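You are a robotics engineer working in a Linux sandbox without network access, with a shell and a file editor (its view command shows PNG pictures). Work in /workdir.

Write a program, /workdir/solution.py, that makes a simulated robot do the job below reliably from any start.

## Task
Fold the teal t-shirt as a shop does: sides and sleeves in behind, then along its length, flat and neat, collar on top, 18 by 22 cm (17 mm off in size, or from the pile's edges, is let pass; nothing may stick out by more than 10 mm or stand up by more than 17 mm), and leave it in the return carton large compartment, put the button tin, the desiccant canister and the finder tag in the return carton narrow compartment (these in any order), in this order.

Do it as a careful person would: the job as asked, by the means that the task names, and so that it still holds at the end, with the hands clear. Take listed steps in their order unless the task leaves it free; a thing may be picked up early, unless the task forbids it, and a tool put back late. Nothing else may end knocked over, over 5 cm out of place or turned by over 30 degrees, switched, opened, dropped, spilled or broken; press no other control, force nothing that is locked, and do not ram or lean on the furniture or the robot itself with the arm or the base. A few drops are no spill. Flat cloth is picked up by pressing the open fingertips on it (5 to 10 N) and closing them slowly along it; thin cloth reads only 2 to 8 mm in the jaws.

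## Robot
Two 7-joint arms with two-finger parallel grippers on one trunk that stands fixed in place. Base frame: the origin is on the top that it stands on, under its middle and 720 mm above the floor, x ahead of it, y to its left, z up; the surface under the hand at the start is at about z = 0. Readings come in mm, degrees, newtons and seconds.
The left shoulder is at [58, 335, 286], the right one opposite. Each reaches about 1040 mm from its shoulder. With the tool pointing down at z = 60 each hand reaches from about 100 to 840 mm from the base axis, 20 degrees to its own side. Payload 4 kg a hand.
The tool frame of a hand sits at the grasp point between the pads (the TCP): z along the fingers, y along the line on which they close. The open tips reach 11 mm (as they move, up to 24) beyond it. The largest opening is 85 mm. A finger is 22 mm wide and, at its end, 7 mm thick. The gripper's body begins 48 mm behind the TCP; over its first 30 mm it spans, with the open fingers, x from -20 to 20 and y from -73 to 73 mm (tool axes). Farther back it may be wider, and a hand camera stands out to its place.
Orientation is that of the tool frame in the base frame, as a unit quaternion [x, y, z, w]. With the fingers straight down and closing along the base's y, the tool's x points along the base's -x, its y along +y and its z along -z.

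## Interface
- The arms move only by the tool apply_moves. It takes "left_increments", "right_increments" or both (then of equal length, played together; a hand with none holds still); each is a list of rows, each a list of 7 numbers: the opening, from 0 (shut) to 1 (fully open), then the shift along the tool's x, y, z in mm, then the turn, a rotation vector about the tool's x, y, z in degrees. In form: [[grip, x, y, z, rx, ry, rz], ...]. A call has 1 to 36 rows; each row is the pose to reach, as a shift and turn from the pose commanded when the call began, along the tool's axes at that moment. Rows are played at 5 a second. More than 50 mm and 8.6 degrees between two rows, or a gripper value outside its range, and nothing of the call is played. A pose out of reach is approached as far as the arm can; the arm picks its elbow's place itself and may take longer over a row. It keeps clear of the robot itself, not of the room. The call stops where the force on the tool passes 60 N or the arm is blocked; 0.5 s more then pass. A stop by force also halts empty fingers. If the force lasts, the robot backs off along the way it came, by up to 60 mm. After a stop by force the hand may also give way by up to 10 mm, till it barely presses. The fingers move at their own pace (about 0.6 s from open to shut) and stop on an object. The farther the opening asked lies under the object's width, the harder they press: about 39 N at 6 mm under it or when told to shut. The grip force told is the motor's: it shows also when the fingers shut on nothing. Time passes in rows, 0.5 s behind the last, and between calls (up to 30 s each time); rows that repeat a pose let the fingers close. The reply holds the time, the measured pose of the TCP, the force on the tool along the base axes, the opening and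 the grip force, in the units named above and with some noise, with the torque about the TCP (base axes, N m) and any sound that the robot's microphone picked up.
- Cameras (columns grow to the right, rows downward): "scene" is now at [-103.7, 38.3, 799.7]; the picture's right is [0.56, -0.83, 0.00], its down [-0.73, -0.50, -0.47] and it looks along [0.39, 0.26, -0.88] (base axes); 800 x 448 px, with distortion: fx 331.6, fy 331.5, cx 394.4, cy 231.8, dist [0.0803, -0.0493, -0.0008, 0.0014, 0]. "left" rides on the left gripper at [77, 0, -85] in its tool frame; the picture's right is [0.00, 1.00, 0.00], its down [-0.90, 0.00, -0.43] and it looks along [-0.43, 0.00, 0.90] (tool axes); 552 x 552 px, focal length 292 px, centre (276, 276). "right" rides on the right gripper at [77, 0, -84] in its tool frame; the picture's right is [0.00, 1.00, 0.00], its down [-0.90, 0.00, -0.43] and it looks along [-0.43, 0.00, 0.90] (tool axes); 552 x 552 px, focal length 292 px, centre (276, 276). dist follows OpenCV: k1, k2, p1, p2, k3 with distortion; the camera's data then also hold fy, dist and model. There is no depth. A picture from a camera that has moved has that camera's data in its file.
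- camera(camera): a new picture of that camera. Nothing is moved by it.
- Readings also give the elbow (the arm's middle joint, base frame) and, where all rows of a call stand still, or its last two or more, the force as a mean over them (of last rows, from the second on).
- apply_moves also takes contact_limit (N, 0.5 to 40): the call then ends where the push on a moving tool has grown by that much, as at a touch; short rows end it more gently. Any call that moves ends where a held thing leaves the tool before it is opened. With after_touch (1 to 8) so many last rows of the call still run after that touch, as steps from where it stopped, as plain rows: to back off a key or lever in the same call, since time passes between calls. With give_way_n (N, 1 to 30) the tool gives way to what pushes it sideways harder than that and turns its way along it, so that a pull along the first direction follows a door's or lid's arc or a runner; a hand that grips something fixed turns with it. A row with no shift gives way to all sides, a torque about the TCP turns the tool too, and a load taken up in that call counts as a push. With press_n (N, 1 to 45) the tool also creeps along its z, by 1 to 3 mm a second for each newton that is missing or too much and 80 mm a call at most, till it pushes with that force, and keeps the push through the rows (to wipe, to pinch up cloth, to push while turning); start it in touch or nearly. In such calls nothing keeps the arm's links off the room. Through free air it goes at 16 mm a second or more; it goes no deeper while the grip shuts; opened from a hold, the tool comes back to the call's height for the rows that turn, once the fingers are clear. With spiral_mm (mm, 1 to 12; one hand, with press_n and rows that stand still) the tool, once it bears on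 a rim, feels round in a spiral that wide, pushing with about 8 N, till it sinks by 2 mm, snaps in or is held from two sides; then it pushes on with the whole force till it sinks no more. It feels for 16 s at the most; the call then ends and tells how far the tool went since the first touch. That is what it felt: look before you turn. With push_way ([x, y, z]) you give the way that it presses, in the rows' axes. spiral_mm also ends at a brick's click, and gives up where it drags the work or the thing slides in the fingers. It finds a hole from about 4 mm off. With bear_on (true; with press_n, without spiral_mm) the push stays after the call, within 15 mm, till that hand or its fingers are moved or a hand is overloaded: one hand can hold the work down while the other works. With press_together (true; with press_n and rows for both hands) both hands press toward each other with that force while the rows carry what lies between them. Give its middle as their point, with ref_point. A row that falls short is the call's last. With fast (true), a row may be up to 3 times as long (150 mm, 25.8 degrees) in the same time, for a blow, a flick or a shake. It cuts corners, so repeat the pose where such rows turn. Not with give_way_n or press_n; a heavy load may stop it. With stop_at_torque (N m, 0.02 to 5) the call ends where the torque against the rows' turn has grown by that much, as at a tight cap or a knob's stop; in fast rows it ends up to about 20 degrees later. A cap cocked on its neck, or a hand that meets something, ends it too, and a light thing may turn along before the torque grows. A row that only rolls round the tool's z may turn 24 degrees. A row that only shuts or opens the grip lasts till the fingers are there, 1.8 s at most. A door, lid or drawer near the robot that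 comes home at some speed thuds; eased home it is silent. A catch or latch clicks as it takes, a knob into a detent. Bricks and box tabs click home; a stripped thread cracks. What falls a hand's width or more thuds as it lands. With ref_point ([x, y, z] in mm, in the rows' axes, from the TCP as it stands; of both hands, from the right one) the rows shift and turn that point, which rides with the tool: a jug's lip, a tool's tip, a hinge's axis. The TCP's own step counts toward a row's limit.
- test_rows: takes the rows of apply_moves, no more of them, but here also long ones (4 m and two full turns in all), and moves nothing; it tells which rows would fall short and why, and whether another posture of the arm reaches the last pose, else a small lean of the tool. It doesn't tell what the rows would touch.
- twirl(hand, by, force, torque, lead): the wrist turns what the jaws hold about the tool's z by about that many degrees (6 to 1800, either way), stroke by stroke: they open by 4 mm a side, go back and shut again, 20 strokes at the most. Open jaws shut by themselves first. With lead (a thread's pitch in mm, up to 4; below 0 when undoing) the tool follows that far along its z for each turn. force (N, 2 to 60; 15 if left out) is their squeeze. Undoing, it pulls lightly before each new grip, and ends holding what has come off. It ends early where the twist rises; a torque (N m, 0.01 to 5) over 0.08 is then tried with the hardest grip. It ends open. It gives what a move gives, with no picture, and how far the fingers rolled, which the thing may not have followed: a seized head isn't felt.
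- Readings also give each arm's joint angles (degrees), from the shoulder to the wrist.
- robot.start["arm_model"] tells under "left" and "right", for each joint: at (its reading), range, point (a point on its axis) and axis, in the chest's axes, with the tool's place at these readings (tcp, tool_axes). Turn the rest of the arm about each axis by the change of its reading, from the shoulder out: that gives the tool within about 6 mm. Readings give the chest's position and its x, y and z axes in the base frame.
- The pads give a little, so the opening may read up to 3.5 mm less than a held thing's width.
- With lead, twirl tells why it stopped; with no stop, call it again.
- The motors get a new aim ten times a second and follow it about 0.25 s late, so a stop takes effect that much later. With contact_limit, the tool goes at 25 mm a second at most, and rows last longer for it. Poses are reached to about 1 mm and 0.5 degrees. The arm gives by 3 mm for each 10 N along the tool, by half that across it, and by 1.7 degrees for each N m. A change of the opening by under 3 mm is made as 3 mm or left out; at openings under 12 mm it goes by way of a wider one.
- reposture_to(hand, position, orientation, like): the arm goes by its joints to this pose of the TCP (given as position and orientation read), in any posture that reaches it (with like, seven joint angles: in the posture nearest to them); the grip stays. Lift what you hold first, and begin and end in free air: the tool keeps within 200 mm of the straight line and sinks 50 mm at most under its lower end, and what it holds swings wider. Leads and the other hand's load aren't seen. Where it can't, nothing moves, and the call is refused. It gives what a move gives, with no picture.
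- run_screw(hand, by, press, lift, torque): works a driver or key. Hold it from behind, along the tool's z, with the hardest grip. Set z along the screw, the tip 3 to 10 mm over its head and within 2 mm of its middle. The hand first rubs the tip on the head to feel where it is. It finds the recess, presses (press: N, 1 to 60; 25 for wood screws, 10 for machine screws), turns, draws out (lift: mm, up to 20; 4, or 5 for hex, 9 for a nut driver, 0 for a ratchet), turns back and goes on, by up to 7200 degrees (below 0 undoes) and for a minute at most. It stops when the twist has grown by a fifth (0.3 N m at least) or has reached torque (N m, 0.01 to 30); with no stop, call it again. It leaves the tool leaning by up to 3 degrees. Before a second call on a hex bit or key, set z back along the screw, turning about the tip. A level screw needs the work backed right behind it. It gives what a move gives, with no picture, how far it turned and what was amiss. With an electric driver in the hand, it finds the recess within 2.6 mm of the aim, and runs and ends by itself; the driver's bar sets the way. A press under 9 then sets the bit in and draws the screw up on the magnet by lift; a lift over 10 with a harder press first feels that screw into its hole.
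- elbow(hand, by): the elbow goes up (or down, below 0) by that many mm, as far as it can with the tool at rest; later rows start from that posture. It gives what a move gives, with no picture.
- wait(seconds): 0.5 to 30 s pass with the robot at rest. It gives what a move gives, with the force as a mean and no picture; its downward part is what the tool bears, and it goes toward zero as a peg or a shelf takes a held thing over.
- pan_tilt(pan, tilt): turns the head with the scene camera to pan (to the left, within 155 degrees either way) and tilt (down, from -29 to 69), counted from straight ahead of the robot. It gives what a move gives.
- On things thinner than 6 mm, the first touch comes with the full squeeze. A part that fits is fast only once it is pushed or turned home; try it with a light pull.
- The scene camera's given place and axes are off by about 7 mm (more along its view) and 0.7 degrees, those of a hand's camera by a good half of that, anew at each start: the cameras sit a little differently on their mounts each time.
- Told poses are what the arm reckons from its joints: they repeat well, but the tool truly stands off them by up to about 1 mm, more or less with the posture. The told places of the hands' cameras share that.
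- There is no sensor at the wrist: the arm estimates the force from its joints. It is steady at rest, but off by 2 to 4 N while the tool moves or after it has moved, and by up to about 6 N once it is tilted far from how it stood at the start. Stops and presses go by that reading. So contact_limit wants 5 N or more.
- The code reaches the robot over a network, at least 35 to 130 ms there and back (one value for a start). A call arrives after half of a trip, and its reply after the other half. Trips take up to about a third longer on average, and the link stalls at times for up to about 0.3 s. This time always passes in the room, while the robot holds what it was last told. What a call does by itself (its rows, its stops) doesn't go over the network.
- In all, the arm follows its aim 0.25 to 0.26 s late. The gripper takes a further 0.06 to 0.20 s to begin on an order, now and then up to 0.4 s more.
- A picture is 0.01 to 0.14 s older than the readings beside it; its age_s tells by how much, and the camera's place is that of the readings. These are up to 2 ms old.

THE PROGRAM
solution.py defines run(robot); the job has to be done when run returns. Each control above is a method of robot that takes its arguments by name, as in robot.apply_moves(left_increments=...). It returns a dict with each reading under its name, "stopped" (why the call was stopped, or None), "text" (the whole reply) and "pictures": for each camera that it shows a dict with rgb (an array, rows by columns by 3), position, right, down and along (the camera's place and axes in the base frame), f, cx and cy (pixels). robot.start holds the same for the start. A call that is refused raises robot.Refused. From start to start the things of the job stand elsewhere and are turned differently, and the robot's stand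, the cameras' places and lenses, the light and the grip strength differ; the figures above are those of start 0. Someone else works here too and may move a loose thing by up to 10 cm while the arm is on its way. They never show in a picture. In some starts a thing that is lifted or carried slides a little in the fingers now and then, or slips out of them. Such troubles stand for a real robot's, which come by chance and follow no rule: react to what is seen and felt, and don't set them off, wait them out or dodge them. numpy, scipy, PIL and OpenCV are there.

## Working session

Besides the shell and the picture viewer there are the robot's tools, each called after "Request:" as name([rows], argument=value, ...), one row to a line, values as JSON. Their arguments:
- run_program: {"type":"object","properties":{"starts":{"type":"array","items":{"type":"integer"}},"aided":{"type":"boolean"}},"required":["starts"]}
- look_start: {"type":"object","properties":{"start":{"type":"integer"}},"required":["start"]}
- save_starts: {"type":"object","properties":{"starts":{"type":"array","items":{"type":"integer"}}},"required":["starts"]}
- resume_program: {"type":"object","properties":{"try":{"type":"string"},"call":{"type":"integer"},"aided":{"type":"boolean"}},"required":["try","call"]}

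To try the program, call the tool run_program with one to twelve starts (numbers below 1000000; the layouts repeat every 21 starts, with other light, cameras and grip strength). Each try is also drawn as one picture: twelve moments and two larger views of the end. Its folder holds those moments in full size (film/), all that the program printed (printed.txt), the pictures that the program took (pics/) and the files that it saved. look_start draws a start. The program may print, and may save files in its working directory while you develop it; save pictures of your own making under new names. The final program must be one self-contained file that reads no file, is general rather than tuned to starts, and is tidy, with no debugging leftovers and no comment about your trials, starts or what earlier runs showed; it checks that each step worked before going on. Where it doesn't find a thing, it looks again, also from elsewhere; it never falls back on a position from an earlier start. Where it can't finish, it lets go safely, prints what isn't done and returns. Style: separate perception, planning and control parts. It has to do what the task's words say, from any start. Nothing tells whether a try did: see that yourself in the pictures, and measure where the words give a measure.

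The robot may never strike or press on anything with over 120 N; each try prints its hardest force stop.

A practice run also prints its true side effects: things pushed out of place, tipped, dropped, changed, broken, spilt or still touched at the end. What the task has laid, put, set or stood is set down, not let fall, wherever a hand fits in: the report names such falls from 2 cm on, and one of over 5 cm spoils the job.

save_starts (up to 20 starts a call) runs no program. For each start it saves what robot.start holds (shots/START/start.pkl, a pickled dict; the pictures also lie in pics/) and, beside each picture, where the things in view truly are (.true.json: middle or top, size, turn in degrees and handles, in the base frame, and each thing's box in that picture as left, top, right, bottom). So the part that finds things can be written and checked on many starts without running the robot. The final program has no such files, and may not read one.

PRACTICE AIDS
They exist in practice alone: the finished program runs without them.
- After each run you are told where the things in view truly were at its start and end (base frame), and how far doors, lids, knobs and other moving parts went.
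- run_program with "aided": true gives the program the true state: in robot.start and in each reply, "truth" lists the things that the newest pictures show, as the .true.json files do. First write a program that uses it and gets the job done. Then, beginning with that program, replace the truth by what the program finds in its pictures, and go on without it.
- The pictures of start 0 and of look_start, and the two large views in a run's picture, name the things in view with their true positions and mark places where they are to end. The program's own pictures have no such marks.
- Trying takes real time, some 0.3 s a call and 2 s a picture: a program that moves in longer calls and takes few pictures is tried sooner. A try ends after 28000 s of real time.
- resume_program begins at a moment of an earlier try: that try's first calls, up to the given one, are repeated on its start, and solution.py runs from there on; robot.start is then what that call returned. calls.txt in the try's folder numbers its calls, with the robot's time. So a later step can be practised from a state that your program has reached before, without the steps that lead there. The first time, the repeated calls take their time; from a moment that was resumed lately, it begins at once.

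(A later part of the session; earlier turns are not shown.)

```bash
cd /workdir && cat src/c_planning.py
```

```text
# ------------------------------------------------------------------------------------- planning
# A pose is the array (u, v, z, turn, lean u, lean v, grip): the point between the fingertips, the
# heading of the hand's camera side, the fingers' lean from straight down, and the opening (0 to 1).

JAW = 85.0
PINCH_DEPTH = 18.0
HEM_DEPTH = 28.0
ELBOW_ROOM = 110.0
HEM_HOLDS = {LEFT: (56, 0, -10), RIGHT: (-56, 0, 14)}
CAMERA_FROM_TIPS = np.array([77.0, 0.0, -110.0])


def pose(place, z, turn, grip=0.0, lean=(0, 0)):
    return np.array([*place, z, turn, *lean, grip], float)


def changed(base, rise=0, grip=None):
    return pose(base[:2], base[2] + rise, base[3], base[6] if grip is None else grip, base[4:6])


def orientation(turn, lean):
    lean = np.radians(lean)
    tilt = np.stack([lean[..., 1], -lean[..., 0], 0 * lean[..., 0]], -1)
    return Rotation.from_rotvec(tilt) * Rotation.from_euler("xz", [180, turn], degrees=True)


def tip_reach(grip):
    """How far the fingertips reach beyond the tool's centre point."""
    return np.interp(grip, [0.25, 0.5, 0.75, 1.0], [24.7, 22.6, 18.8, 12.3])


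def view_pose(place, height, turn):
    """The pose that has the hand's camera above a place, looking nearly straight down."""
    lean = 10 * unit(turn)
    tips = np.array([*place, height]) - orientation(turn, lean).apply(CAMERA_FROM_TIPS)
    return pose(tips[:2], tips[2], turn, 0, lean)


def in_rows(start, waypoints, step):
    """Cuts the ways of the hands, played together, into rows that the robot accepts."""
    rows = []
    for end in waypoints:
        change = end - start
        travel = length(change[:, :3]) + 0.45 * length(change[:, 4:6]) + 27 * abs(change[:, 6])
        count = max(travel.max() / step, length(change[:, 3:6]).max() / 8, 1)
        rows.extend(np.linspace(start, end, int(np.ceil(count - 1e-6)) + 1)[1:])
        start = end
    return rows


def tool_frame(each):
    """Place and rotation of the tool's centre point in a pose."""
    rotation = orientation(each[3], each[4:6])
    return each[:3] - rotation.apply([0, 0, tip_reach(each[6])]), rotation


class Linkage:
    """An arm's joints in the work frame. The robot turns them by as little as each step needs."""

    def __init__(self, start, to_work, hand):
        model, chest = start["arm_model"][hand], np.array(start["chest position"])
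        self.readings, self.limits = np.array(model["at"]), np.transpose(model["range"])
        self.points = to_work.apply(np.vstack([model["point"], model["tcp"]]) + chest)
        self.axes = to_work.apply(model["axis"] / length(model["axis"])[:, None])
        self.tool_axes = to_work.apply(model["tool_axes"]).T

    def at(self, joints):
        """The points on the joints with the tool's last, the tool's axes and the Jacobian."""
        turns = Rotation.from_rotvec(self.axes * (joints - self.readings)[:, None], degrees=True)
        points, axes, total = [self.points[0]], [], np.eye(3)
        for turn, axis, link in zip(turns.as_matrix(), self.axes, np.diff(self.points, axis=0)):
            total = total @ turn
            axes.append(total @ axis)
            points.append(points[-1] + total @ link)
        levers = np.cross(axes, points[-1] - np.array(points[:-1]))
        return points, total @ self.tool_axes, np.hstack([levers, 300 * np.array(axes)]).T

    def toward(self, joints, place, axes):
        points, now, jacobian = self.at(joints)
        miss = np.r_[place - points[-1], 300 * Rotation.from_matrix(axes @ now.T).as_rotvec()]
        step = jacobian.T @ np.linalg.solve(jacobian @ jacobian.T + 100 * np.eye(6), miss)
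        return np.clip(joints + np.degrees(step), *self.limits)

    def swung(self, joints, angle):
        """The joints with the elbow swung round by about that angle, and the tool where it is."""
        points, axes, _ = self.at(joints)
        for _ in range(int(abs(angle) / 3)):
            free = np.linalg.svd(self.at(joints)[2])[2][-1]
            joints = self.toward(joints + 3 * np.sign(angle * free[2]) * free / abs(free).max(), points[-1], axes)
        return joints

    def least_v(self, joints, rows):
        """How far toward the wall the elbow will come while the hand follows the rows."""
        least = self.at(joints)[0][3][1]
        for place, rotation in map(tool_frame, rows):
            for _ in range(2):
                joints = self.toward(joints, place, rotation.as_matrix())
            least = min(least, self.at(joints)[0][3][1])
        return least


class Reach:
    """Leans a hand just enough to keep its arm within its limits and clear of the room."""

    LEANS = np.array([(u, v) for u in range(-75, 76, 3) for v in range(-75, 76, 3)], float)
    HULL = np.array([(x, y, -72) for x in (-20, 20) for y in (-70, 70)]
                    + [(x, y, -134) for x in (-42, 42) for y in (-62, 62)]
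                    + [(98, y, -109) for y in (-20, 20)]
                    + [(x, y, -194) for x in (-45, 85) for y in (-48, 48)], float)

    def __init__(self, start, to_work, wall):
        self.wall = wall
        self.linkages = {hand: Linkage(start, to_work, hand) for hand in SIDE}
        self.shoulders = {hand: linkage.points[1] for hand, linkage in self.linkages.items()}
        self.links = length(np.diff(self.linkages[LEFT].points[1::2], axis=0)) + (0, 0, tip_reach(0))

    def bearing(self, hand, place):
        return heading(np.asarray(place[:2]) - self.shoulders[hand][:2])

    def turn_for(self, hand, place, axis, liked):
        """The turn along an axis, either way, that the wrist allows and that is nearest `liked`."""
        bearing = self.bearing(hand, place)
        turns = [axis + 180 * k for k in range(-3, 4) if abs(axis + 180 * k - bearing) < 150]
        return min(turns, key=lambda turn: abs(turn - liked))

    def strain(self, hand, tips, turn, leans):
        """By how much the arm would break its limits, for each of the leans."""
        upper, fore, palm = self.links
        axes = orientation(turn, leans).as_matrix()
        fingers, shoulder = axes[..., 2], self.shoulders[hand]
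        wrist = tips - palm * fingers
        span, radius = length(wrist - shoulder), length((wrist - shoulder)[:, :2])
        outward = (wrist - shoulder)[:, :2] / radius[:, None]
        rise = (np.arctan2(wrist[:, 2] - shoulder[2], radius)
                + np.arccos(np.clip((upper ** 2 + span ** 2 - fore ** 2) / (2 * upper * span), -1, 1)))
        elbow = shoulder + upper * np.c_[np.cos(rise)[:, None] * outward, np.sin(rise)]
        forearm = (wrist - elbow) / length(wrist - elbow)[:, None]
        bend = np.degrees(np.arccos(np.clip((forearm * fingers).sum(1), -1, 1)))
        hull = tips + np.einsum("nij,kj->kni", axes, self.HULL)
        faults = [272 - span, span - 712, 150 - radius, 3 * (bend - 108), 85 - wrist[:, 2],
                  self.wall + 95 - wrist[:, 1], self.wall + 100 - elbow[:, 1],
                  shoulder[0] - 100 - elbow[:, 0] if hand == RIGHT else 0 * span,
                  100 - length(wrist[:, :2]), 80 - length((elbow + wrist)[:, :2] / 2),
                  *(self.wall + 12 - hull[..., 1]), *(12 - hull[..., 2]), *(62 - length(hull[..., :2])),
                  *np.minimum(350 - hull[..., 2], 65 - length(hull[..., :2] - self.shoulders[LEFT][:2]))]
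        if hand == RIGHT and tips[1] < self.wall + 218:
            # With a straight wrist the elbow can swing out, and here the wall is next to it.
            slant = [np.degrees(np.arctan2((way[:, :2] * outward).sum(1), -way[:, 2]))
                     for way in (forearm, fingers)]
            faults.append(3 * (18 - slant[0] + slant[1]))
        return np.clip(faults, 0, None).sum(0)

    def settled(self, hand, wanted, slack=0, level=False):
        """The wanted pose, with the nearest lean at which the arm can take it.

        With `level`, a lean that keeps both fingertips at one height is preferred.
        """
        if self.strain(hand, wanted[:3], wanted[3], wanted[None, 4:6])[0] <= slack:
            return wanted
        cost = (5 * self.strain(hand, wanted[:3], wanted[3], self.LEANS) + length(self.LEANS - wanted[4:6])
                + 4 * level * abs(self.LEANS @ unit(wanted[3] + 90)))
        return pose(wanted[:2], wanted[2], wanted[3], wanted[6], self.LEANS[cost.argmin()])

    def swing_for(self, hand, joints, rows):
        """By how much to swing the elbow round first, so that the rows don't lead it to the wall."""
        linkage, options = self.linkages[hand], []
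        for angle in (0, 15, -15, 30, -30, 45, -45, 75, -75):
            least = linkage.least_v(linkage.swung(joints, angle), rows)
            if least > self.wall + ELBOW_ROOM:
                return angle
            options.append((least - abs(angle) / 3, angle))
        return max(options)[1]

    def rows(self, poses, ways, step):
        """Rows (row, hand, pose) that lead from the present poses along the ways."""
        def settled(steps, slack):
            return [np.array([self.settled(hand, each, slack) for hand, each in zip(ways, both)])
                    for both in steps]

        start = np.array([poses[hand] for hand in ways])
        rows = in_rows(start, settled(zip(*ways.values()), 3), step)
        return in_rows(start, settled(rows, 15), step + 1)


# `thickness` is that of the layers under the inner finger.
Pinch = namedtuple("Pinch", "spot turn grip inward lean thickness", defaults=(None, (0, 0), 0))


def plan_pinch(reach, hand, pinch):
    """The poses of fingers that stand on the cloth and close on a spot, from open to shut.

    With `inward`, the heading from the cloth's edge into it, the inner finger stays on the spot
    while the outer one sweeps the edge up against it. On thick cloth the hand leans over as it
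    shuts, to keep the outer finger on the counter.
    """
    def touching(opening, thickness=0):
        half, inward = opening * JAW / 2, 0 if pinch.inward is None else unit(pinch.inward)
        leaning = lean + inward * min(np.degrees(thickness / (2 * half + 3)), 22)
        x, y, _ = orientation(pinch.turn, leaning).as_matrix().T
        pad = np.sign((y[:2] * inward).sum())
        outer_raised = np.clip(-pad * half * y[2], 0, 2)
        return pose(pinch.spot - pad * half * y[:2], 11 * abs(x[2]) + half * abs(y[2]) - outer_raised - thickness / 2,
                    pinch.turn, opening, leaning)

    lean = np.array(pinch.lean, float)
    for opening in (0, pinch.grip):
        lean = reach.settled(hand, touching(opening), level=True)[4:6]
    return [touching(opening, pinch.thickness) for opening in np.linspace(pinch.grip, 0, int(11 * pinch.grip) + 1)]


def side_pinch(shirt, frame, side, y, turn):
    """A pinch of the shirt's side edge, at that distance from the hem."""
    spot = frame.world((shirt.edge(frame, 0, side, y, 9) - side * PINCH_DEPTH, y))
    return Pinch(spot, turn + frame.angle, 0.44, frame.angle + 90 + 90 * side)


def plan_holds(shirt, frame, edge):
    """For each hand a pinch on an edge of the shirt, and its place in the flat shirt's frame.

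    The edge is "hem", "shoulders", or a side: 1 toward the carton, -1 toward the robot.
    """
    def hem_corner(side, turn):
        y = rim[np.argmax(rim @ (side, 1)), 1] - PINCH_DEPTH
        return side_pinch(shirt, frame, side, y, turn), (side * (HEM_CORNER[0] - 15), -PINCH_DEPTH)

    def cuff(side):
        y = rim[np.argmax(rim @ (side, -0.2)), 1] + 6
        return side_pinch(shirt, frame, side, y, 90), (side * (CUFF[0] - 17), CUFF[1] + 6)

    def shoulder(side):
        x, inward = side * (SHOULDER[0] - 15), frame.angle + 90 + 20 * side
        spot = frame.world((x, shirt.edge(frame, 1, -1, x, 3) + PINCH_DEPTH + 4))
        return Pinch(spot, inward - 90, 0.46, inward), (x + side * 6, SHOULDER[1] + 12)

    rim = frame.local(shirt.rim)
    if edge == "hem":
        return {LEFT: hem_corner(1, -90), RIGHT: hem_corner(-1, 90)}
    if edge == "shoulders":
        return {LEFT: shoulder(1), RIGHT: shoulder(-1)}
    return {LEFT: hem_corner(edge, -90), RIGHT: cuff(edge)}


def choose_tip(shirt, reach, carton, avoid):
    """The tip that stands out best, handy for the right arm and away from the places to avoid."""
    scores = (length(shirt.rim - shirt.middle) + 250 * shirt.pointedness()
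              - 0.3 * length(shirt.rim - reach.shoulders[RIGHT][:2])
              - 600 * (carton.gap(shirt.rim, CARTON_SIZE) < 50))
    for place in avoid:
        scores -= 300 * (length(shirt.rim - place) < 100)
    return shirt.tip(scores)


def plan_side_lay(mat, turns, way, beyond):
    """Lays a shirt that hangs by a hem corner and a cuff across the mat, along u (way: 1 or -1).

    The hands trail the far side over the counter as it lands, so that nothing stays tucked under,
    and end that far beyond the mat.
    """
    def at(hand, y, along, z, lean=0):
        u, v = mat.world((way * along, y - 10))
        return pose((max(u, 100) if hand == LEFT else u, v), z, turns[hand], lean=(-way * lean, 0))

    hem = [(-195, 451), (-195, 411), (-195, 386), (-170, 305), (-80, 275), (20, 180),
           (85 + beyond, 60), (144 + beyond, 12, 10)]
    cuff = [(-270, 540), (-270, 500), (-200, 475), (-120, 400), (-30, 320), (70, 215),
            (165 + beyond, 70), (234 + beyond, 12, 10)]
    return {LEFT: [at(LEFT, -PINCH_DEPTH, *point) for point in hem],
            RIGHT: [at(RIGHT, CUFF[1], *point) for point in cuff]}


def plan_fold(frame, start, end, turn, rise, landing, lean, final_lean):
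    """An arc that turns the cloth over, from one point of the frame to another."""
    start, end, lean, final_lean = (np.asarray(x, float) for x in (start, end, lean, final_lean))
    radius = length(end - start) / 2
    return [pose(frame.world(start + (end - start) * (1 - np.cos(np.pi * part)) / 2),
                 rise * radius * np.sin(np.pi * part) + landing * part + 2, turn + frame.angle,
                 lean=turned(lean + (final_lean - lean) * part, frame.angle))
            for part in (0.12, 0.27, 0.42, 0.57, 0.72, 0.87, 1)]


def plan_pair_way(frame, holds, points):
    """The way of two hands that keep their holds (x, turn, lean) in a frame, by its (y, z)."""
    return {hand: [pose(frame.world((x, y)), z, frame.angle + turn, lean=turned((lean, 0), frame.angle))
                   for y, z in points] for hand, (x, turn, lean) in holds.items()}


def plan_hem_pinches(strip, frame):
    """Two pinches of the strip's hem, each on a side that is folded in."""
    return {hand: Pinch(frame.world((x, strip.edge(frame, 1, 1, x) - HEM_DEPTH)), frame.angle + turn, 0.56,
                        frame.angle - 90, turned((lean, -2), frame.angle))
            for hand, (x, turn, lean) in HEM_HOLDS.items()}


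def plan_corner_pinches(pile, frame, y):
    """Two pinches of the pile's open end, each on the side folds of both its halves."""
    return {hand: Pinch(frame.world((pile.edge(frame, 0, side, y, 20) - side * 22, y)), frame.angle, 0.86,
                        frame.angle + 90, turned((-3 * side, 0), frame.angle), 5)
            for hand, side in SIDE.items()}


def plan_pats(frame, size):
    """Presses the folded end and the middle of the pile flat with both fingertips."""
    way = []
    for x, y in [(46, -0.42), (-46, -0.42), (-46, -0.26), (46, -0.26), (46, -0.05), (-46, -0.05),
                 (-46, 0.15), (46, 0.15)]:
        down = pose(frame.world((x, y * size[1])), CARTON_FLOOR + 8, frame.angle - 90, 0.5)
        way += [changed(down, 42), down, down, changed(down, 38)]
    return way


def plan_grasp(reach, thing, frame, obstacles):
    """The left hand's pose round a small thing, with the most room for its fingers."""
    round_thing = thing.length == thing.width
    options = []
    for across in range(0, 180, 15) if round_thing else (0, 90):
        width = thing.length if across == 0 else thing.width
        turn = reach.turn_for(LEFT, frame.origin, frame.angle + across + 90, -45)
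        for play in (22, 16, 10):
            grip = (width + play) / JAW
            grasp = reach.settled(LEFT, pose(frame.origin, 0.3 * thing.height + 2, turn, grip))
            room = Frame(frame.origin, turn).gap(obstacles, (22, width + play + 22)).min()
            cost = (6 * max(0, 7 - room) - play + 3 * abs(grasp[4:6] @ unit(turn + 90))
                    + abs(turn + 45) / 60 + 22 * (across != 0 and not round_thing))
            options.append((cost, grasp))
    return min(options, key=lambda option: option[0])[1]


def plan_setting(reach, thing, frame, grasp, carton):
    """The pose that stands a grasped thing upright in its slot of the narrow compartment."""
    along = frame.angle if thing.length > thing.width else grasp[3] + 90
    slot = carton.world((thing.slot, NARROW_MIDDLE))
    turn = reach.turn_for(LEFT, slot, grasp[3] + carton.angle - along, grasp[3])
    lean = turned(grasp[4:6], turn - grasp[3])
    return pose(slot + 0.25 * lean, grasp[2] + CARTON_FLOOR, turn, 0, lean)
```

```bash
cd /workdir && cat src/d_control.py src/z_dev.py x1.py x2.py
```

```text
# -------------------------------------------------------------------------------------- control

UPPER_ARM_ROLL = {LEFT: (0, 35), RIGHT: (22, 13)}  # the third joint at rest, and its play


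class Arms:
    """Moves the hands through poses of the work frame and takes pictures."""

    def __init__(self, robot, to_work, reach):
        self.robot, self.to_work, self.reach = robot, to_work, reach
        self.reply, self.camera_error, self.poses = robot.start, np.zeros(2), {}
        for hand, side in SIDE.items():
            bearing = reach.bearing(hand, to_work.apply(self.reply[hand + "_position"]))
            self.poses[hand] = self.measured(hand, bearing - side * self.joints(hand)[6],
                                             min(self.width(hand) / JAW, 1))

    def width(self, hand):
        return self.reply[hand + "_width"]

    def joints(self, hand):
        return np.array(self.reply[hand + "_joint angles"])

    def measured(self, hand, near_turn, grip):
        rotation = self.to_work * Rotation.from_quat(self.reply[hand + "_orientation"])
        fingers = rotation.apply([0, 0, 1])
        lean = unit(heading(fingers)) * np.degrees(np.arccos(np.clip(-fingers[2], -1, 1)))
        turn = (orientation(0, lean).inv() * rotation).as_rotvec(degrees=True)[2]
        tips = self.to_work.apply(self.reply[hand + "_position"]) + tip_reach(grip) * fingers
        return pose(tips[:2], tips[2], near_turn + wrapped(-turn - near_turn), grip, lean)

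    def increments(self, hand, rows):
        origin, rotation = tool_frame(self.poses[hand])
        back = rotation.inv()
        return [np.r_[np.clip(row[6], 0, 1), back.apply(place - origin),
                      (back * turn).as_rotvec(degrees=True)].tolist()
                for row, (place, turn) in zip(rows, map(tool_frame, rows))]

    def move(self, step=45, contact_limit=None, **ways):
        """Leads the hands along their ways; tells whether a touch ended the move."""
        rows = np.array(self.reach.rows(self.poses, ways, step))
        options = {"contact_limit": contact_limit} if contact_limit else {}
        for first in range(0, len(rows), 36):
            part = dict(zip(ways, rows[first:first + 36].swapaxes(0, 1)))
            for hand in ways:
                if self.poses[hand][2] > 40:
                    self.swing(hand, self.reach.swing_for(hand, self.joints(hand), part[hand]))
            self.reply = self.robot.apply_moves(
                **{hand + "_increments": self.increments(hand, part[hand]) for hand in ways}, **options)
            stopped = self.reply["stopped"]
            for hand in ways:
                aim = part[hand][-1]
                now = self.measured(hand, aim[3], aim[6])
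                short = length(now[:3] - aim[:3]) > 12 or length(now[3:6] - aim[3:6]) > 4
                self.poses[hand] = now if stopped or short else aim
            if stopped and not contact_limit:
                raise Setback(stopped)
            if stopped:
                return True
        return False

    def swing(self, hand, angle):
        """Swings the elbow round in small steps, with the hand staying where it is."""
        place, rotation = tool_frame(self.poses[hand])
        to_base, steps = self.to_work.inv(), int(np.ceil(abs(angle) / 20))
        for _ in range(steps):
            like = self.reach.linkages[hand].swung(self.joints(hand), angle / steps)
            try:
                self.reply = self.robot.reposture_to(hand=hand, position=to_base.apply(place).tolist(),
                                                     orientation=(to_base * rotation).as_quat().tolist(),
                                                     like=like.tolist())
            except self.robot.Refused as refusal:
                return print(f"the {hand} arm keeps its posture:", refusal)

    def unwind(self, hand):
        """Brings the elbow back to its usual side, if the arm has wound itself up."""
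        usual, play = UPPER_ARM_ROLL[hand]
        if abs(usual - self.joints(hand)[2]) > play:
            self.swing(hand, usual - self.joints(hand)[2])

    def holds_cloth(self, hand):
        return self.poses[hand][6] == 0 and self.width(hand) > 0.4

    def check_hold(self, *hands):
        for hand in hands:
            if not self.holds_cloth(hand):
                raise Setback(f"the {hand} hand has no hold of the t-shirt")

    def approach(self, **ways):
        """Moves the hands, and checks that they have got there."""
        self.move(**ways)
        for hand, way in ways.items():
            if length(self.poses[hand][:3] - way[-1][:3]) > 10:
                raise Setback(f"the {hand} hand does not reach its place")

    def pinch(self, plans, clearance):
        """Brings the open fingers down from that height, and closes them."""
        self.approach(**{hand: [changed(self.poses[hand], max(0, clearance - 10 - self.poses[hand][2])),
                                changed(plan[0], clearance)] for hand, plan in plans.items()})
        for hand, plan in plans.items():
            rows = self.reach.rows(self.poses, {hand: plan}, 45)
            self.swing(hand, self.reach.swing_for(hand, self.joints(hand), [row[0] for row in rows]))
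        self.move(**{hand: [changed(plan[0], rise) for rise in (clearance / 2, 9, 0)]
                     for hand, plan in plans.items()})
        self.move(**{hand: plan[1:] for hand, plan in plans.items()})

    def draw(self, step=42, **ways):
        """Moves the hands with the cloth, and checks that they still have it."""
        holding = [hand for hand in ways if self.holds_cloth(hand)]
        self.move(step, **ways)
        self.check_hold(*holding)

    def release(self, *hands, grip=0.4, rise=95):
        self.move(**{hand: [changed(self.poses[hand], *step)
                            for step in ((1, grip / 2), (3, grip), (5, grip), (rise, grip))] for hand in hands})

    def picture(self, camera):
        data = self.robot.camera(camera=camera)["pictures"][camera]
        return Picture(data, self.to_work, self.camera_error * (camera == LEFT))

    def aim_head(self, direction, tilt):
        pan = heading(self.to_work.inv().apply([*unit(direction), 0]))
        self.reply = self.robot.pan_tilt(pan=pan, tilt=tilt)




# ---- development logging
import time as _time, inspect as _inspect, traceback as _tb
_W = Rotation.from_euler('z', -45, degrees=True)
def log(*a):
    with open('log.txt', 'a') as f: _print(' '.join(map(str, a)).replace(', ', ','), file=f)
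_print = print
def print(*a): log('PRINT', *a); _print(*a)
class _Proxy:
    def __init__(s, r): s.r = r; s.start = r.start; s.Refused = r.Refused; s.n = 0; s.t0 = _time.time(); s.truth(r.start, 'start')
    def truth(s, r, tag):
        o = []
        for t in r.get('truth', []):
            i = lambda x: np.round(_W.apply(x)).astype(int).tolist()
            if 'shirt' in t['name']: o += ['k', i(t['own_corners']), 'neck', i(t['neck']), 'top', t['top_z'], 'open', t['lies_open']]
            elif 'centre' in t and getattr(s, 'things', 0): o += [t['name'][:3], i(t['centre']), t.get('tilt')]
        log('    ', tag, *o)
    def __getattr__(s, name):
        def call(**kw):
            st = [f.function for f in _inspect.stack(0)[1:9] if f.function not in ('move', 'run', '_run', 'do', 'call', '<lambda>', '<dictcomp>', '<listcomp>', 'picture', 'from_head', 'approach')]
            st = [x for i, x in enumerate(st) if x not in st[:i]][:2]
            s.things = any(x in ('search', 'pick_up', 'put_in') for x in st)
            r = getattr(s.r, name)(**kw); s.n += 1
            if name == 'camera': s.truth(r, f"[{s.n}] {kw['camera']}"); return r
            def f(h):
                R = _W * Rotation.from_quat(r[h + '_orientation']); z = R.apply([0, 0, 1]); p = _W.apply(r[h + '_position']) + z * tip_reach(r[h + '_width'] / 85)
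                return f"{h[0].upper()}{np.round(p).astype(int).tolist()} t{heading(R.apply([1,0,0])):.0f} l{np.round(unit(heading(z))*np.degrees(np.arccos(min(1,-z[2])))).astype(int).tolist()} w{r[h+'_width']} F{np.round(r[h+'_ft_force']).astype(int).tolist()}"
            n = len(kw.get('left_increments', kw.get('right_increments', [])))
            log(f"[{s.n} {_time.time()-s.t0:.0f} t={r['time']}] {'<'.join(st)} {name if name!='apply_moves' else n} {f('left')} | {f('right')} {(r['stopped'] or '')[:90]}")
            with open('joints.txt', 'a') as g: _print(s.n, st[0], *[f"{h[0].upper()} q{np.round(r[h+'_joint angles']).astype(int).tolist()} e{np.round(_W.apply(r[h+'_elbow'])).astype(int).tolist()}".replace(' ', '') for h in SIDE], file=g)
            for l in r['text'].split('\n'):
                if ':' not in l[:28] and 'allow a turn' not in l and not l.startswith('stopped'): log('   NOTE', l[:170])
            return r
        return call
_run = run
def run(robot):
    robot = _Proxy(robot)
    try: (globals().get('dev') or _run)(robot)
    except Exception: log(_tb.format_exc()); raise
SPREADING_STEPS = 10
def _cp(pile):
    frame, size = pile.box(); print(f"pile {size[0]:.0f}x{size[1]:.0f} rag {pile.raggedness(frame):.0f}")
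ShirtWork.check_pile = staticmethod(_cp)
_body = Shirt.body
def _b(s):
    f, m, w = r = _body(s)
    if not hasattr(s, 'logged'): s.logged = 1; log('BODY', f.origin.round(), round(f.angle, 1), 'miss', round(m,1), 'worst', round(w), 'area', len(s.points)//1000, 'span', round(np.ptp(f.local(s.rim)[:, 0])))
    return r
Shirt.body = _b
_flat = Shirt.is_flat
_n = [0]
def _f(s):
    _n[0] += 1; return _flat(s) or (_n[0] > 1 and s.body()[1] < 6)
Shirt.is_flat = _f
def dev(robot):
    global ROUNDS
    site = Site(robot); log('SITE wall', site.reach.wall, 'carton', site.carton.origin.round(1), round(site.carton.angle,1), 'err', site.arms.camera_error.round(1), 'frame', site.arms.to_work.as_rotvec(degrees=True)[2].round(1))
    ROUNDS = 1
    try: ShirtWork(site).do()
    except Setback as e: print(e); return
    ROUNDS = 3
    for thing in THINGS:
        try: ThingWork(site, thing).do()
        except Setback as e: print(e)
def resumed(robot, wall, carton, err, angle=-45):
    site = Site.__new__(Site); to_work = Rotation.from_euler("z", angle, degrees=True)
    st = dict(robot.start); st.setdefault('arm_model', ARM); st.setdefault('chest position', [0.1, 0.1, 285.6])
    site.reach = Reach(st, to_work, wall); site.arms = Arms(robot, to_work, site.reach); site.arms.camera_error = np.array(err)
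    for h in SIDE:
        if site.arms.poses[h][6] < 0.1: site.arms.poses[h][6] = 0
    site.carton = Frame(carton[:2], carton[2]); near = carton[0] - 113
    site.mat = Frame((min(305, near - 203), wall + 496), 0); site.room = min(near - site.mat.origin[0] - 178, 50)
    log('SITE wall', wall, 'carton', site.carton.origin, carton[2], 'err', np.array(err))
    return site
def _cp(pile):
    frame, size = pile.box(); print(f"pile {size[0]:.0f}x{size[1]:.0f} rag {pile.raggedness(frame):.0f}")
ShirtWork.check_pile = staticmethod(_cp)
ARM = {'left': {'at': [0.61, 8.56, 33.1, 98.49, -4.83, 74.37, -146.54], 'range': [[-175.0, 175.0], [-126.0, 126.0], [-175.0, 175.0], [2.0, 145.0], [-175.0, 175.0], [-117.0, 117.0], [-175.0, 175.0]], 'point': [[60.0, 330.0, -128.3], [60.1, 335.4, 0.0], [91.4, 341.4, 208.1], [126.1, 335.7, 415.6], [296.9, 441.1, 359.0], [382.0, 497.3, 330.4], [382.2, 497.2, 163.0]], 'axis': [[0.0, 0.0, -1.0], [0.0106, 0.9999, 0.0], [0.1488, -0.0016, 0.9889], [-0.5311, 0.8434, 0.0813], [0.803, 0.5316, -0.2692], [-0.552, 0.8339, 0.0002], [0.0002, 0.0003, -1.0]], 'tcp': [382.2, 497.3, 20.9], 'tool_axes': [[-1.0, -0.0007, -0.0002], [-0.0007, 1.0, 0.0003], [0.0002, 0.0003, -1.0]]}, 'right': {'at': [50.27, 25.06, 0.68, 75.4, -0.25, 79.46, 130.43], 'range': [[-175.0, 175.0], [-126.0, 126.0], [-175.0, 175.0], [2.0, 145.0], [-175.0, 175.0], [-117.0, 117.0], [-175.0, 175.0]], 'point': [[60.0, -330.0, -128.3], [64.1, -333.4, 0.0], [126.0, -269.0, 190.6], [178.1, -196.3, 381.2], [306.1, -36.1, 343.3], [373.5, 43.3, 324.1], [373.6, 43.6, 156.6]], 'axis': [[0.0, 0.0, 1.0], [-0.7691, 0.6392, 0.0], [-0.2707, -0.3257, -0.9059], [-0.7621, 0.6474, -0.005], [-0.6374, -0.7489, 0.1815], [-0.7616, 0.648, -0.0008], [-0.0016, -0.0007, 1.0]], 'tcp': [373.8, 43.6, 14.6], 'tool_axes': [[-1.0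, -0.0008, -0.0016], [-0.0008, 1.0, 0.0006], [0.0016, 0.0007, -1.0]]}}
def dev(robot):
    site = resumed(robot, -452, (685.5, -12.1, 0.9), (3.7, -3.9), -44.5); w = ShirtWork(site)
    site.arms.aim_head(-10, 50)
    strip = w.survey(level=6)
    w.carry(w.fold_length(strip, Frame((305, 46), 0.8))); w.flatten()
```

```bash
cd /workdir && cat src/e_job.py
```

```text
# ------------------------------------------------------------------------------------------ job

ROUNDS, SPREADING_STEPS = 4, 30


class Site:
    """The robot at its counter: the wall, the carton, and the mat where the shirt is folded."""

    def __init__(self, robot):
        angle, distance = self.locate_wall(robot)
        to_work = Rotation.from_euler("z", -angle, degrees=True)
        self.reach = Reach(robot.start, to_work, -distance)
        self.arms = Arms(robot, to_work, self.reach)
        self.carton = self.locate_carton()
        self.calibrate()
        near_side = self.carton.world(rectangle(CARTON_SIZE))[:, 0].min()
        self.mat = Frame((min(305, near_side - 203), self.reach.wall + 496), 0)
        self.room = min(near_side - self.mat.origin[0] - 178, 50)  # between the mat and the carton

    @staticmethod
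    def locate_wall(robot):
        reply = robot.start
        for pan in (20, -20, 60, None):
            try:
                return find_wall(Picture(reply["pictures"]["scene"], Rotation.identity()),
                                 np.arange(-90, 90, 0.5), np.arange(250.0, 750, 6))
            except Setback:
                if pan is None:
                    raise
                robot.pan_tilt(pan=pan, tilt=55)
                reply = robot.camera(camera="scene")

    def from_head(self, find):
        """What `find` makes of the head camera's picture, turning the head till it is found."""
        for direction, tilt in ((-20, 58), (15, 55), (-50, 60), (-20, 68)):
            self.arms.aim_head(direction, tilt)
            try:
                return find(self.arms.picture("scene"))
            except Setback as setback:
                missing = setback
        raise missing

    def locate_carton(self):
        return self.from_head(lambda picture: find_carton(picture, (500, self.reach.wall + 380), (1100, 760)))

    def rest(self):
        return pose((70, self.reach.wall + 130), 230, 0, self.arms.poses[RIGHT][6], (-17, 0))

    def look(self, place, height, turn=-90):
        """The left camera's picture from above a place, with the right hand out of the way."""
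        self.arms.move(48, left=[view_pose(place, height, turn)], right=[self.rest()])
        for hand in SIDE:
            self.arms.unwind(hand)
        return self.arms.picture(LEFT)

    def calibrate(self):
        """Sees the carton from two opposite sides: half the difference is the camera's error."""
        place = self.carton.origin
        pictures = [self.look(place, 500, turn) for turn in (90, -90)]
        first, second = (find_carton(picture, place, (440, 540)) for picture in pictures)
        error = (second.origin - first.origin) / 2
        if length(error) < 15:
            self.arms.camera_error = pictures[1].axes[:2, :2] @ error * 500 / (500 - CARTON_HEIGHT)
            self.carton = Frame(second.origin - error, second.angle)
        else:
            self.carton = second
        picture = self.look((300, self.reach.wall + 220), 520)
        self.reach.wall = -find_wall(picture, np.arange(-3, 3.1, 0.5),
                                     np.arange(-40, 40, 2) - self.reach.wall)[1]

    def see_carton(self):
        """Finds the carton anew from above, and returns that picture."""
        try:
            picture = self.look(self.carton.origin, 480)
            self.carton = find_carton(picture, self.carton.origin, (520, 620))
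        except Setback:
            place = self.locate_carton().origin
            picture = self.look(place, 500)
            self.carton = find_carton(picture, place, (520, 620))
        return picture

    def large_compartment(self):
        """The large compartment's frame, its y away from the wall."""
        return Frame(self.carton.world((0, LARGE_MIDDLE)), wrapped(self.carton.angle, 180))

    def narrow_compartment(self):
        return Frame(self.carton.world((0, NARROW_MIDDLE)), self.carton.angle)


class ShirtWork:
    """Spreads the shirt face down with its collar to the wall, folds it and lays it in the carton."""

    def __init__(self, site):
        self.site, self.arms, self.reach, self.mat = site, site.arms, site.reach, site.mat
        self.last_holds = []

    def do(self):
        for _ in range(ROUNDS):
            try:
                shirt = self.spread()
                frame = shirt.body()[0]
                for side in (1, -1):
                    shirt = self.fold_side(shirt, frame, side)
                self.carry(self.fold_length(shirt, frame))
                return self.flatten()
            except Setback as setback:
                print("t-shirt:", setback)
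                self.put_down()
        raise Setback("the t-shirt did not come out right")

    def survey(self, y=-210, height=580, level=3):
        """The shirt as the left camera sees it from above the mat."""
        picture = self.site.look(self.mat.world((0, y)), height)
        return Shirt(picture, level, self.mat.world((150, -150)), (1100, 760))

    def aside(self, turn=0):
        return pose(self.mat.world((330, 70)), 360, turn)

    def pinch(self, **pinches):
        """Takes hold of the cloth; a hand that comes up empty tries again, deeper and wider."""
        hands = list(pinches)
        for clearance in (120, 45, 45):
            plans = {hand: plan_pinch(self.reach, hand, pinch) for hand, pinch in pinches.items()}
            for wide, *_ in plans.values():
                fingers = Frame(wide[:2], wide[3]).world(rectangle((22, wide[6] * JAW + 14)))
                if self.site.carton.gap(fingers, CARTON_SIZE).min() < 10:
                    raise Setback("the fingers would come too near to the carton")
            self.arms.pinch(plans, clearance)
            pinches = {hand: pinch._replace(grip=min(pinch.grip + 0.13, 1), spot=pinch.spot + (
                           0 if pinch.inward is None else 7 * unit(pinch.inward)))
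                       for hand, pinch in pinches.items() if not self.arms.holds_cloth(hand)}
            if not pinches:
                break
        self.arms.check_hold(*hands)

    def put_down(self):
        """Takes empty hands out of the way, lowers what the others hold onto the mat, and lets go."""
        arms, poses = self.arms, self.arms.poses
        holding = [hand for hand in SIDE if arms.holds_cloth(hand)]
        for hand in set(SIDE) - set(holding):
            arms.release(hand)
            arms.move(**{hand: [self.aside() if hand == LEFT else self.site.rest()]})
        high = [hand for hand in holding if poses[hand][2] > 130]
        if high:
            arms.move(**{hand: [pose(self.mat.world((SIDE[hand] * 90, -180)), max(poses[hand][2], 300), 0),
                                pose(self.mat.world((SIDE[hand] * 110, -280)), 40, 0)] for hand in high})
        if holding:
            arms.release(*holding)

    def spread(self):
        """Works on the shirt as its state allows, till it lies flat on the mat."""
        side_lays, draws = 0, self.plan_draws(1)
        for _ in range(SPREADING_STEPS):
            shirt = self.survey()
            frame, miss, _ = shirt.body()
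            flanks = [flank for flank in map(shirt.flank, (1, -1)) if flank]
            offset = self.mat.local(frame.origin)
            laid = (miss < 19 and abs(frame.angle) < 12 and length(offset) < 110
                    and len(shirt.points) > 0.76 * SHIRT_AREA and not shirt.shows_print)
            if laid and length(offset) < 25 and shirt.is_flat():
                return shirt
            try:
                if laid and draws:
                    self.draw_out(shirt, frame, *draws.pop(0))
                elif flanks and side_lays < 2:
                    side_lays += 1
                    draws = self.plan_draws(self.lay_by_side(shirt, min(flanks, key=lambda flank: flank.miss)))
                else:
                    side_lays = 0
                    self.pull_out(shirt)
            except Setback as setback:
                print("t-shirt:", setback)
                self.put_down()
        raise Setback("the t-shirt would not lie flat")

    def plan_draws(self, way):
        """The edges by which a shirt laid along `way` is drawn round the mat, and where to."""
        beyond = way * self.beyond(way)
        circuit = [("shoulders", (beyond, -42)), (-way, (0, -42)), ("hem", (0, 0))]
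        return circuit + [(way, (beyond, 0))] + circuit

    def beyond(self, way):
        return self.site.room if way > 0 else np.clip(self.mat.origin[0] - 255, 0, 50)

    def pull_out(self, shirt):
        """Hangs the shirt by a tip, takes the tip farthest from it too, and lays it out by both."""
        arms, mat = self.arms, self.mat
        tip, inward = choose_tip(shirt, self.reach, self.site.carton, self.last_holds)
        spot, self.last_holds = tip + 24 * unit(inward), [tip]
        turn = self.reach.turn_for(RIGHT, spot, inward, 20)
        arms.move(left=[self.aside()])
        self.pinch(right=Pinch(spot, turn, 0.6))
        top, end = mat.world((195 + 0.75 * (mat.origin[0] - 305), -100)), np.array([80, mat.origin[1] - 360])
        final = -60 if abs(wrapped(turn - inward)) < 90 else 120
        low = 560 - length(top - end)
        arms.draw(right=[pose(spot + (0, -20), 180, turn), pose(top - (40, 20), 400, final)]
                  + 3 * [pose(top, 560, final)])
        arms.draw(right=[pose((top + end) / 2, (560 + low) / 2, final), pose(end, low, final)],
                  left=[self.aside(-45), pose(mat.world((270, 10)), 380, -90)])

        arms.move(48, left=[view_pose(top + (-90, -60), 480, -90)])
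        rope = Shirt(arms.picture(LEFT), 3, top + (-150, -100), (700, 600))
        tip, inward = rope.tip(length(rope.rim - end))
        spot = tip + 19 * unit(inward)
        turn = self.reach.turn_for(LEFT, spot, inward + 90, -45)
        span = min(0.95 * (length(spot - end) + 0.75 * low), 430)
        self.pinch(left=Pinch(spot, turn, 0.44, inward))

        left = mat.world((152, -65))
        right, hang = left - span * unit(18), np.array([left[0] + 80, self.reach.wall + 85])
        arms.draw(left=[pose(tip + (0, -30), 180, turn)] + 3 * [pose(hang, 350, turn)],
                  right=[pose(end + (15, 0), 220, final)] + 3 * [pose(hang + (-span, 15), 350, final)])
        arms.draw(left=[pose(left + (40, -170), 180, turn), pose(left, 11, turn)],
                  right=[pose(right + (35, -90), 180, final), pose(right, 20, final)])
        arms.release(LEFT, RIGHT, grip=0.4)
        self.last_holds = [left, right]

    def lay_by_side(self, shirt, flank):
        """Hangs the shirt by a hem corner and the cuff above it, and lays it down on its print."""
        side, sleeve, hem, _ = flank
        limit = self.reach.bearing(RIGHT, sleeve.world((side * CUFF[0], CUFF[1]))) + 150
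        self.pinch(left=side_pinch(shirt, hem, side, -PINCH_DEPTH, -90),
                   right=side_pinch(shirt, sleeve, side, CUFF[1] + 4, min(90, limit - sleeve.angle)))
        turns, now = {LEFT: -90, RIGHT: 90}, dict(self.arms.poses)
        inward = side * unit(hem.angle)
        self.arms.draw(**{hand: [pose(now[hand][:2] - (z - 370) * inward, z - 280, now[hand][3])]
                          + 3 * [pose(self.mat.world((120, y - 10)), z, turns[hand])]
                          for hand, y, z in ((LEFT, -PINCH_DEPTH, 451), (RIGHT, CUFF[1], 540))})
        hanging = Shirt(self.arms.picture("scene"), 300, self.mat.world((150, -200)), (700, 700))
        way = -1 if hanging.shows_print else 1
        self.arms.draw(36, **plan_side_lay(self.mat, turns, way, self.beyond(way)))
        self.last_holds = []
        self.arms.release(LEFT, RIGHT)
        return way

    def draw_out(self, shirt, frame, edge, offset):
        """Takes an edge with both hands, and draws the shirt smooth over the counter by it."""
        holds, goal = plan_holds(shirt, frame, edge), Frame(self.mat.world(offset), 0)
        self.pinch(**{hand: pinch for hand, (pinch, _) in holds.items()})
        ways = {}
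        for hand, (pinch, place) in holds.items():
            now, end, turn = self.arms.poses[hand], goal.world(place), pinch.turn - frame.angle
            ways[hand] = [pose(now[:2] + part * (end - now[:2]), z, turn, lean=now[4:6])
                          for part, z in ((0.25, 20), (0.9, 16), (1, 7))]
        self.arms.draw(16, **ways)
        self.arms.release(LEFT, RIGHT, grip=0.35)

    def fold_side(self, shirt, frame, side):
        """Turns one side with its sleeve onto the back."""
        pinches, arcs = {}, {}
        for hand, y, turn, line in ((LEFT, -16, -90, 82), (RIGHT, CUFF[1] + 14, 90, 77)):
            pinches[hand] = side_pinch(shirt, frame, side, y, turn)
            x = frame.local(pinches[hand].spot)[0]
            arcs[hand] = plan_fold(frame, (x, y), (2 * side * line - x, y), turn, 0.75, 8, (0, 0), (25 * side, 0))
        self.pinch(**pinches)
        self.arms.draw(30, **arcs)
        self.arms.release(LEFT, RIGHT, grip=0.35)
        shirt = self.survey(level=6)
        edges = np.array([side * shirt.edge(frame, 0, side, y, 40) for y in (-40, -130, -220, -310)])
        print("t-shirt: side folded at", edges.round())
        if abs(edges - 87).max() > 15:
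            raise Setback("the side fold is off its line")
        return shirt

    def fold_length(self, strip, frame):
        """Lifts the hem, which draws the strip clear of the wall, and turns it over onto the collar."""
        middle = np.mean([strip.edge(frame, 0, side, y) for side in (1, -1) for y in (-60, -200, -340)])
        frame = Frame(frame.world((middle, 0)), frame.angle)
        self.pinch(**plan_hem_pinches(strip, frame))
        self.arms.draw(30, **plan_pair_way(frame, HEM_HOLDS, [(-28, 60), (-15, 170), (-80, 180), (-145, 168)]))
        collar = Shirt(self.arms.picture(LEFT), 5, frame.world((0, -350)), (320, 240))
        end = np.mean([collar.edge(frame, 1, -1, side * COLLAR[0], 15) for side in (1, -1)]) + HEM_DEPTH + 32
        self.arms.draw(30, **plan_pair_way(frame, HEM_HOLDS,
                                           [(end + 118, 155), (end + 55, 120), (end + 15, 70), (end, 22)]))
        self.arms.release(LEFT, RIGHT)
        pile = self.survey(-240, 450, 12)
        self.check_pile(pile)
        return pile

    @staticmethod
    def check_pile(pile):
        frame, size = pile.box()
        ragged = pile.raggedness(frame)
        print(f"t-shirt: pile of {size[0]:.0f} by {size[1]:.0f} mm, {ragged:.0f} mm sticks out")
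        if abs(size - PILE_SIZE).max() > 25 or ragged > 18:
            raise Setback("the pile is not neat")

    def carry(self, pile):
        """Takes the pile by hem and collar together, and lays it in the carton with the collar up."""
        self.site.see_carton()
        frame, size = pile.box()
        y = -size[1] / 2 + 58
        pinches = plan_corner_pinches(pile, frame, y)
        holds = {hand: (frame.local(pinch.spot)[0], 0, -4 * SIDE[hand])
                 for hand, pinch in pinches.items()}
        self.arms.move(48, **{hand: [pose(frame.world((110 * side, y)), 200, pinches[hand].turn)]
                              for hand, side in SIDE.items()})
        self.pinch(**pinches)
        self.arms.draw(30, **plan_pair_way(frame, holds, [(y + 15, 70)]))
        self.arms.draw(30, **plan_pair_way(frame, holds, [(y + 85, 170), (y + 105, 265)]))
        goal = self.site.large_compartment()
        self.arms.draw(40, **plan_pair_way(goal, holds, 3 * [(-175, 265)]))
        self.arms.picture("scene")
        self.arms.draw(25, **plan_pair_way(goal, holds, [(-175, 190), (-70, 165), (10, 115), (55, 55), (68, 18)]))
        self.arms.picture(LEFT)
        self.arms.release(LEFT, RIGHT)

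    def flatten(self):
        """Pats the pile flat in the carton, and checks it."""
        goal = self.site.large_compartment()
        frame, size = Shirt(self.site.look(goal.origin, 420), 20, goal.origin, (500, 500)).box()
        self.arms.move(48, left=plan_pats(frame, size) + [pose(frame.origin, 120, frame.angle - 90, 0.5)])
        pile = Shirt(self.site.look(goal.origin, 420), 20, goal.origin, (500, 500))
        self.check_pile(pile)
        if (abs(goal.local(pile.rim)) > LARGE_SIZE / 2 + 3).any():
            raise Setback("the pile does not lie within the compartment")


class ThingWork:
    """Puts one small thing in the narrow compartment with the left hand."""

    def __init__(self, site, thing):
        self.site, self.arms, self.reach, self.thing = site, site.arms, site.reach, thing

    def do(self):
        for attempt in range(ROUNDS + 2):
            frame, others = self.search()
            if self.site.narrow_compartment().gap(frame.origin, NARROW_SIZE - 14) == 0:
                return
            if attempt > ROUNDS:
                raise Setback(f"the {self.thing.name} could not be put in")
            try:
                self.put_in(*self.pick_up(frame, others))
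            except Setback as setback:
                print(self.thing.name + ":", setback)
                self.let_go()

    def find(self, picture, thing, place, size):
        return find_thing(picture, thing, place, size, self.site.carton, self.reach.wall)

    def search(self):
        """The thing's frame and the outlines of the things near it."""
        picture = self.site.see_carton()
        frame = self.find(picture, self.thing, self.site.narrow_compartment().origin, (300, 300))
        if frame and self.site.carton.gap(frame.origin, CARTON_SIZE) == 0:
            return frame, []
        for offset in ((-70, 150), (90, 170), (-220, 60), (-350, -150), (0, -250)):
            place = self.site.carton.world(offset)
            picture = self.site.look(place, 470, self.reach.turn_for(LEFT, place, 90, -90))
            frames = {each: self.find(picture, each, place, (700, 500)) for each in THINGS}
            if frames[self.thing]:
                return frames[self.thing], [frame.world(polyline(rectangle((each.length, each.width)), 5))
                                            for each, frame in frames.items() if frame and each != self.thing]
        raise Setback(f"the {self.thing.name} is not in view")

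    def pick_up(self, frame, others):
        arms, thing = self.arms, self.thing
        obstacles = np.vstack(others + [self.site.carton.world(polyline(rectangle(CARTON_SIZE), 5))])
        for _ in range(4):
            grasp = plan_grasp(self.reach, thing, frame, obstacles)
            arms.approach(left=[changed(arms.poses[LEFT], 0, grasp[6]), changed(grasp, 70)])
            seen = self.find(arms.picture(LEFT), thing, frame.origin, (300, 300))
            if seen is None:
                raise Setback("it is no longer where it was")
            moved, frame = length(seen.origin - frame.origin), seen
            if moved < 8:
                break
        grasp[:2] = frame.origin
        arms.approach(left=[changed(grasp, 40)])
        if arms.move(contact_limit=10, left=[grasp]):
            raise Setback("a finger met something")
        arms.move(left=3 * [changed(grasp, 0, 0)])
        self.check_hold()
        arms.move(30, left=[changed(grasp, CARTON_HEIGHT + 12, 0)])
        self.check_hold()
        return frame, grasp

    def check_hold(self):
        if self.arms.width(LEFT) < self.thing.width - 6:
            raise Setback("it is not in the fingers")

    def put_in(self, frame, grasp):
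        """Sets the thing down in its slot or, if it does not go down there, back where it stood."""
        setting = plan_setting(self.reach, self.thing, frame, grasp, self.site.carton)
        for place in (setting, grasp):
            height = grasp[2] + CARTON_HEIGHT + 12
            self.arms.move(30, left=[changed(each, height - each[2], 0) for each in (self.arms.poses[LEFT], place)])
            self.check_hold()
            self.arms.move(contact_limit=7, left=[changed(place, -2, 0)])
            if self.arms.poses[LEFT][2] < place[2] + 12:
                break
        self.let_go()

    def let_go(self):
        grip = min((self.arms.width(LEFT) + 11) / JAW, 1)
        self.arms.move(left=[changed(self.arms.poses[LEFT], rise, grip) for rise in (0, 0, 0, 20, 90)])


def run(robot):
    undone = ["teal t-shirt"] + [thing.name for thing in THINGS]
    try:
        site = Site(robot)
        ShirtWork(site).do()
        undone.remove("teal t-shirt")
        for thing in THINGS:
            ThingWork(site, thing).do()
            undone.remove(thing.name)
        site.see_carton()
    except (Setback, robot.Refused) as reason:
        print("stopped:", reason)
    print("not done: " + ", ".join(undone) if undone else "done")
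```

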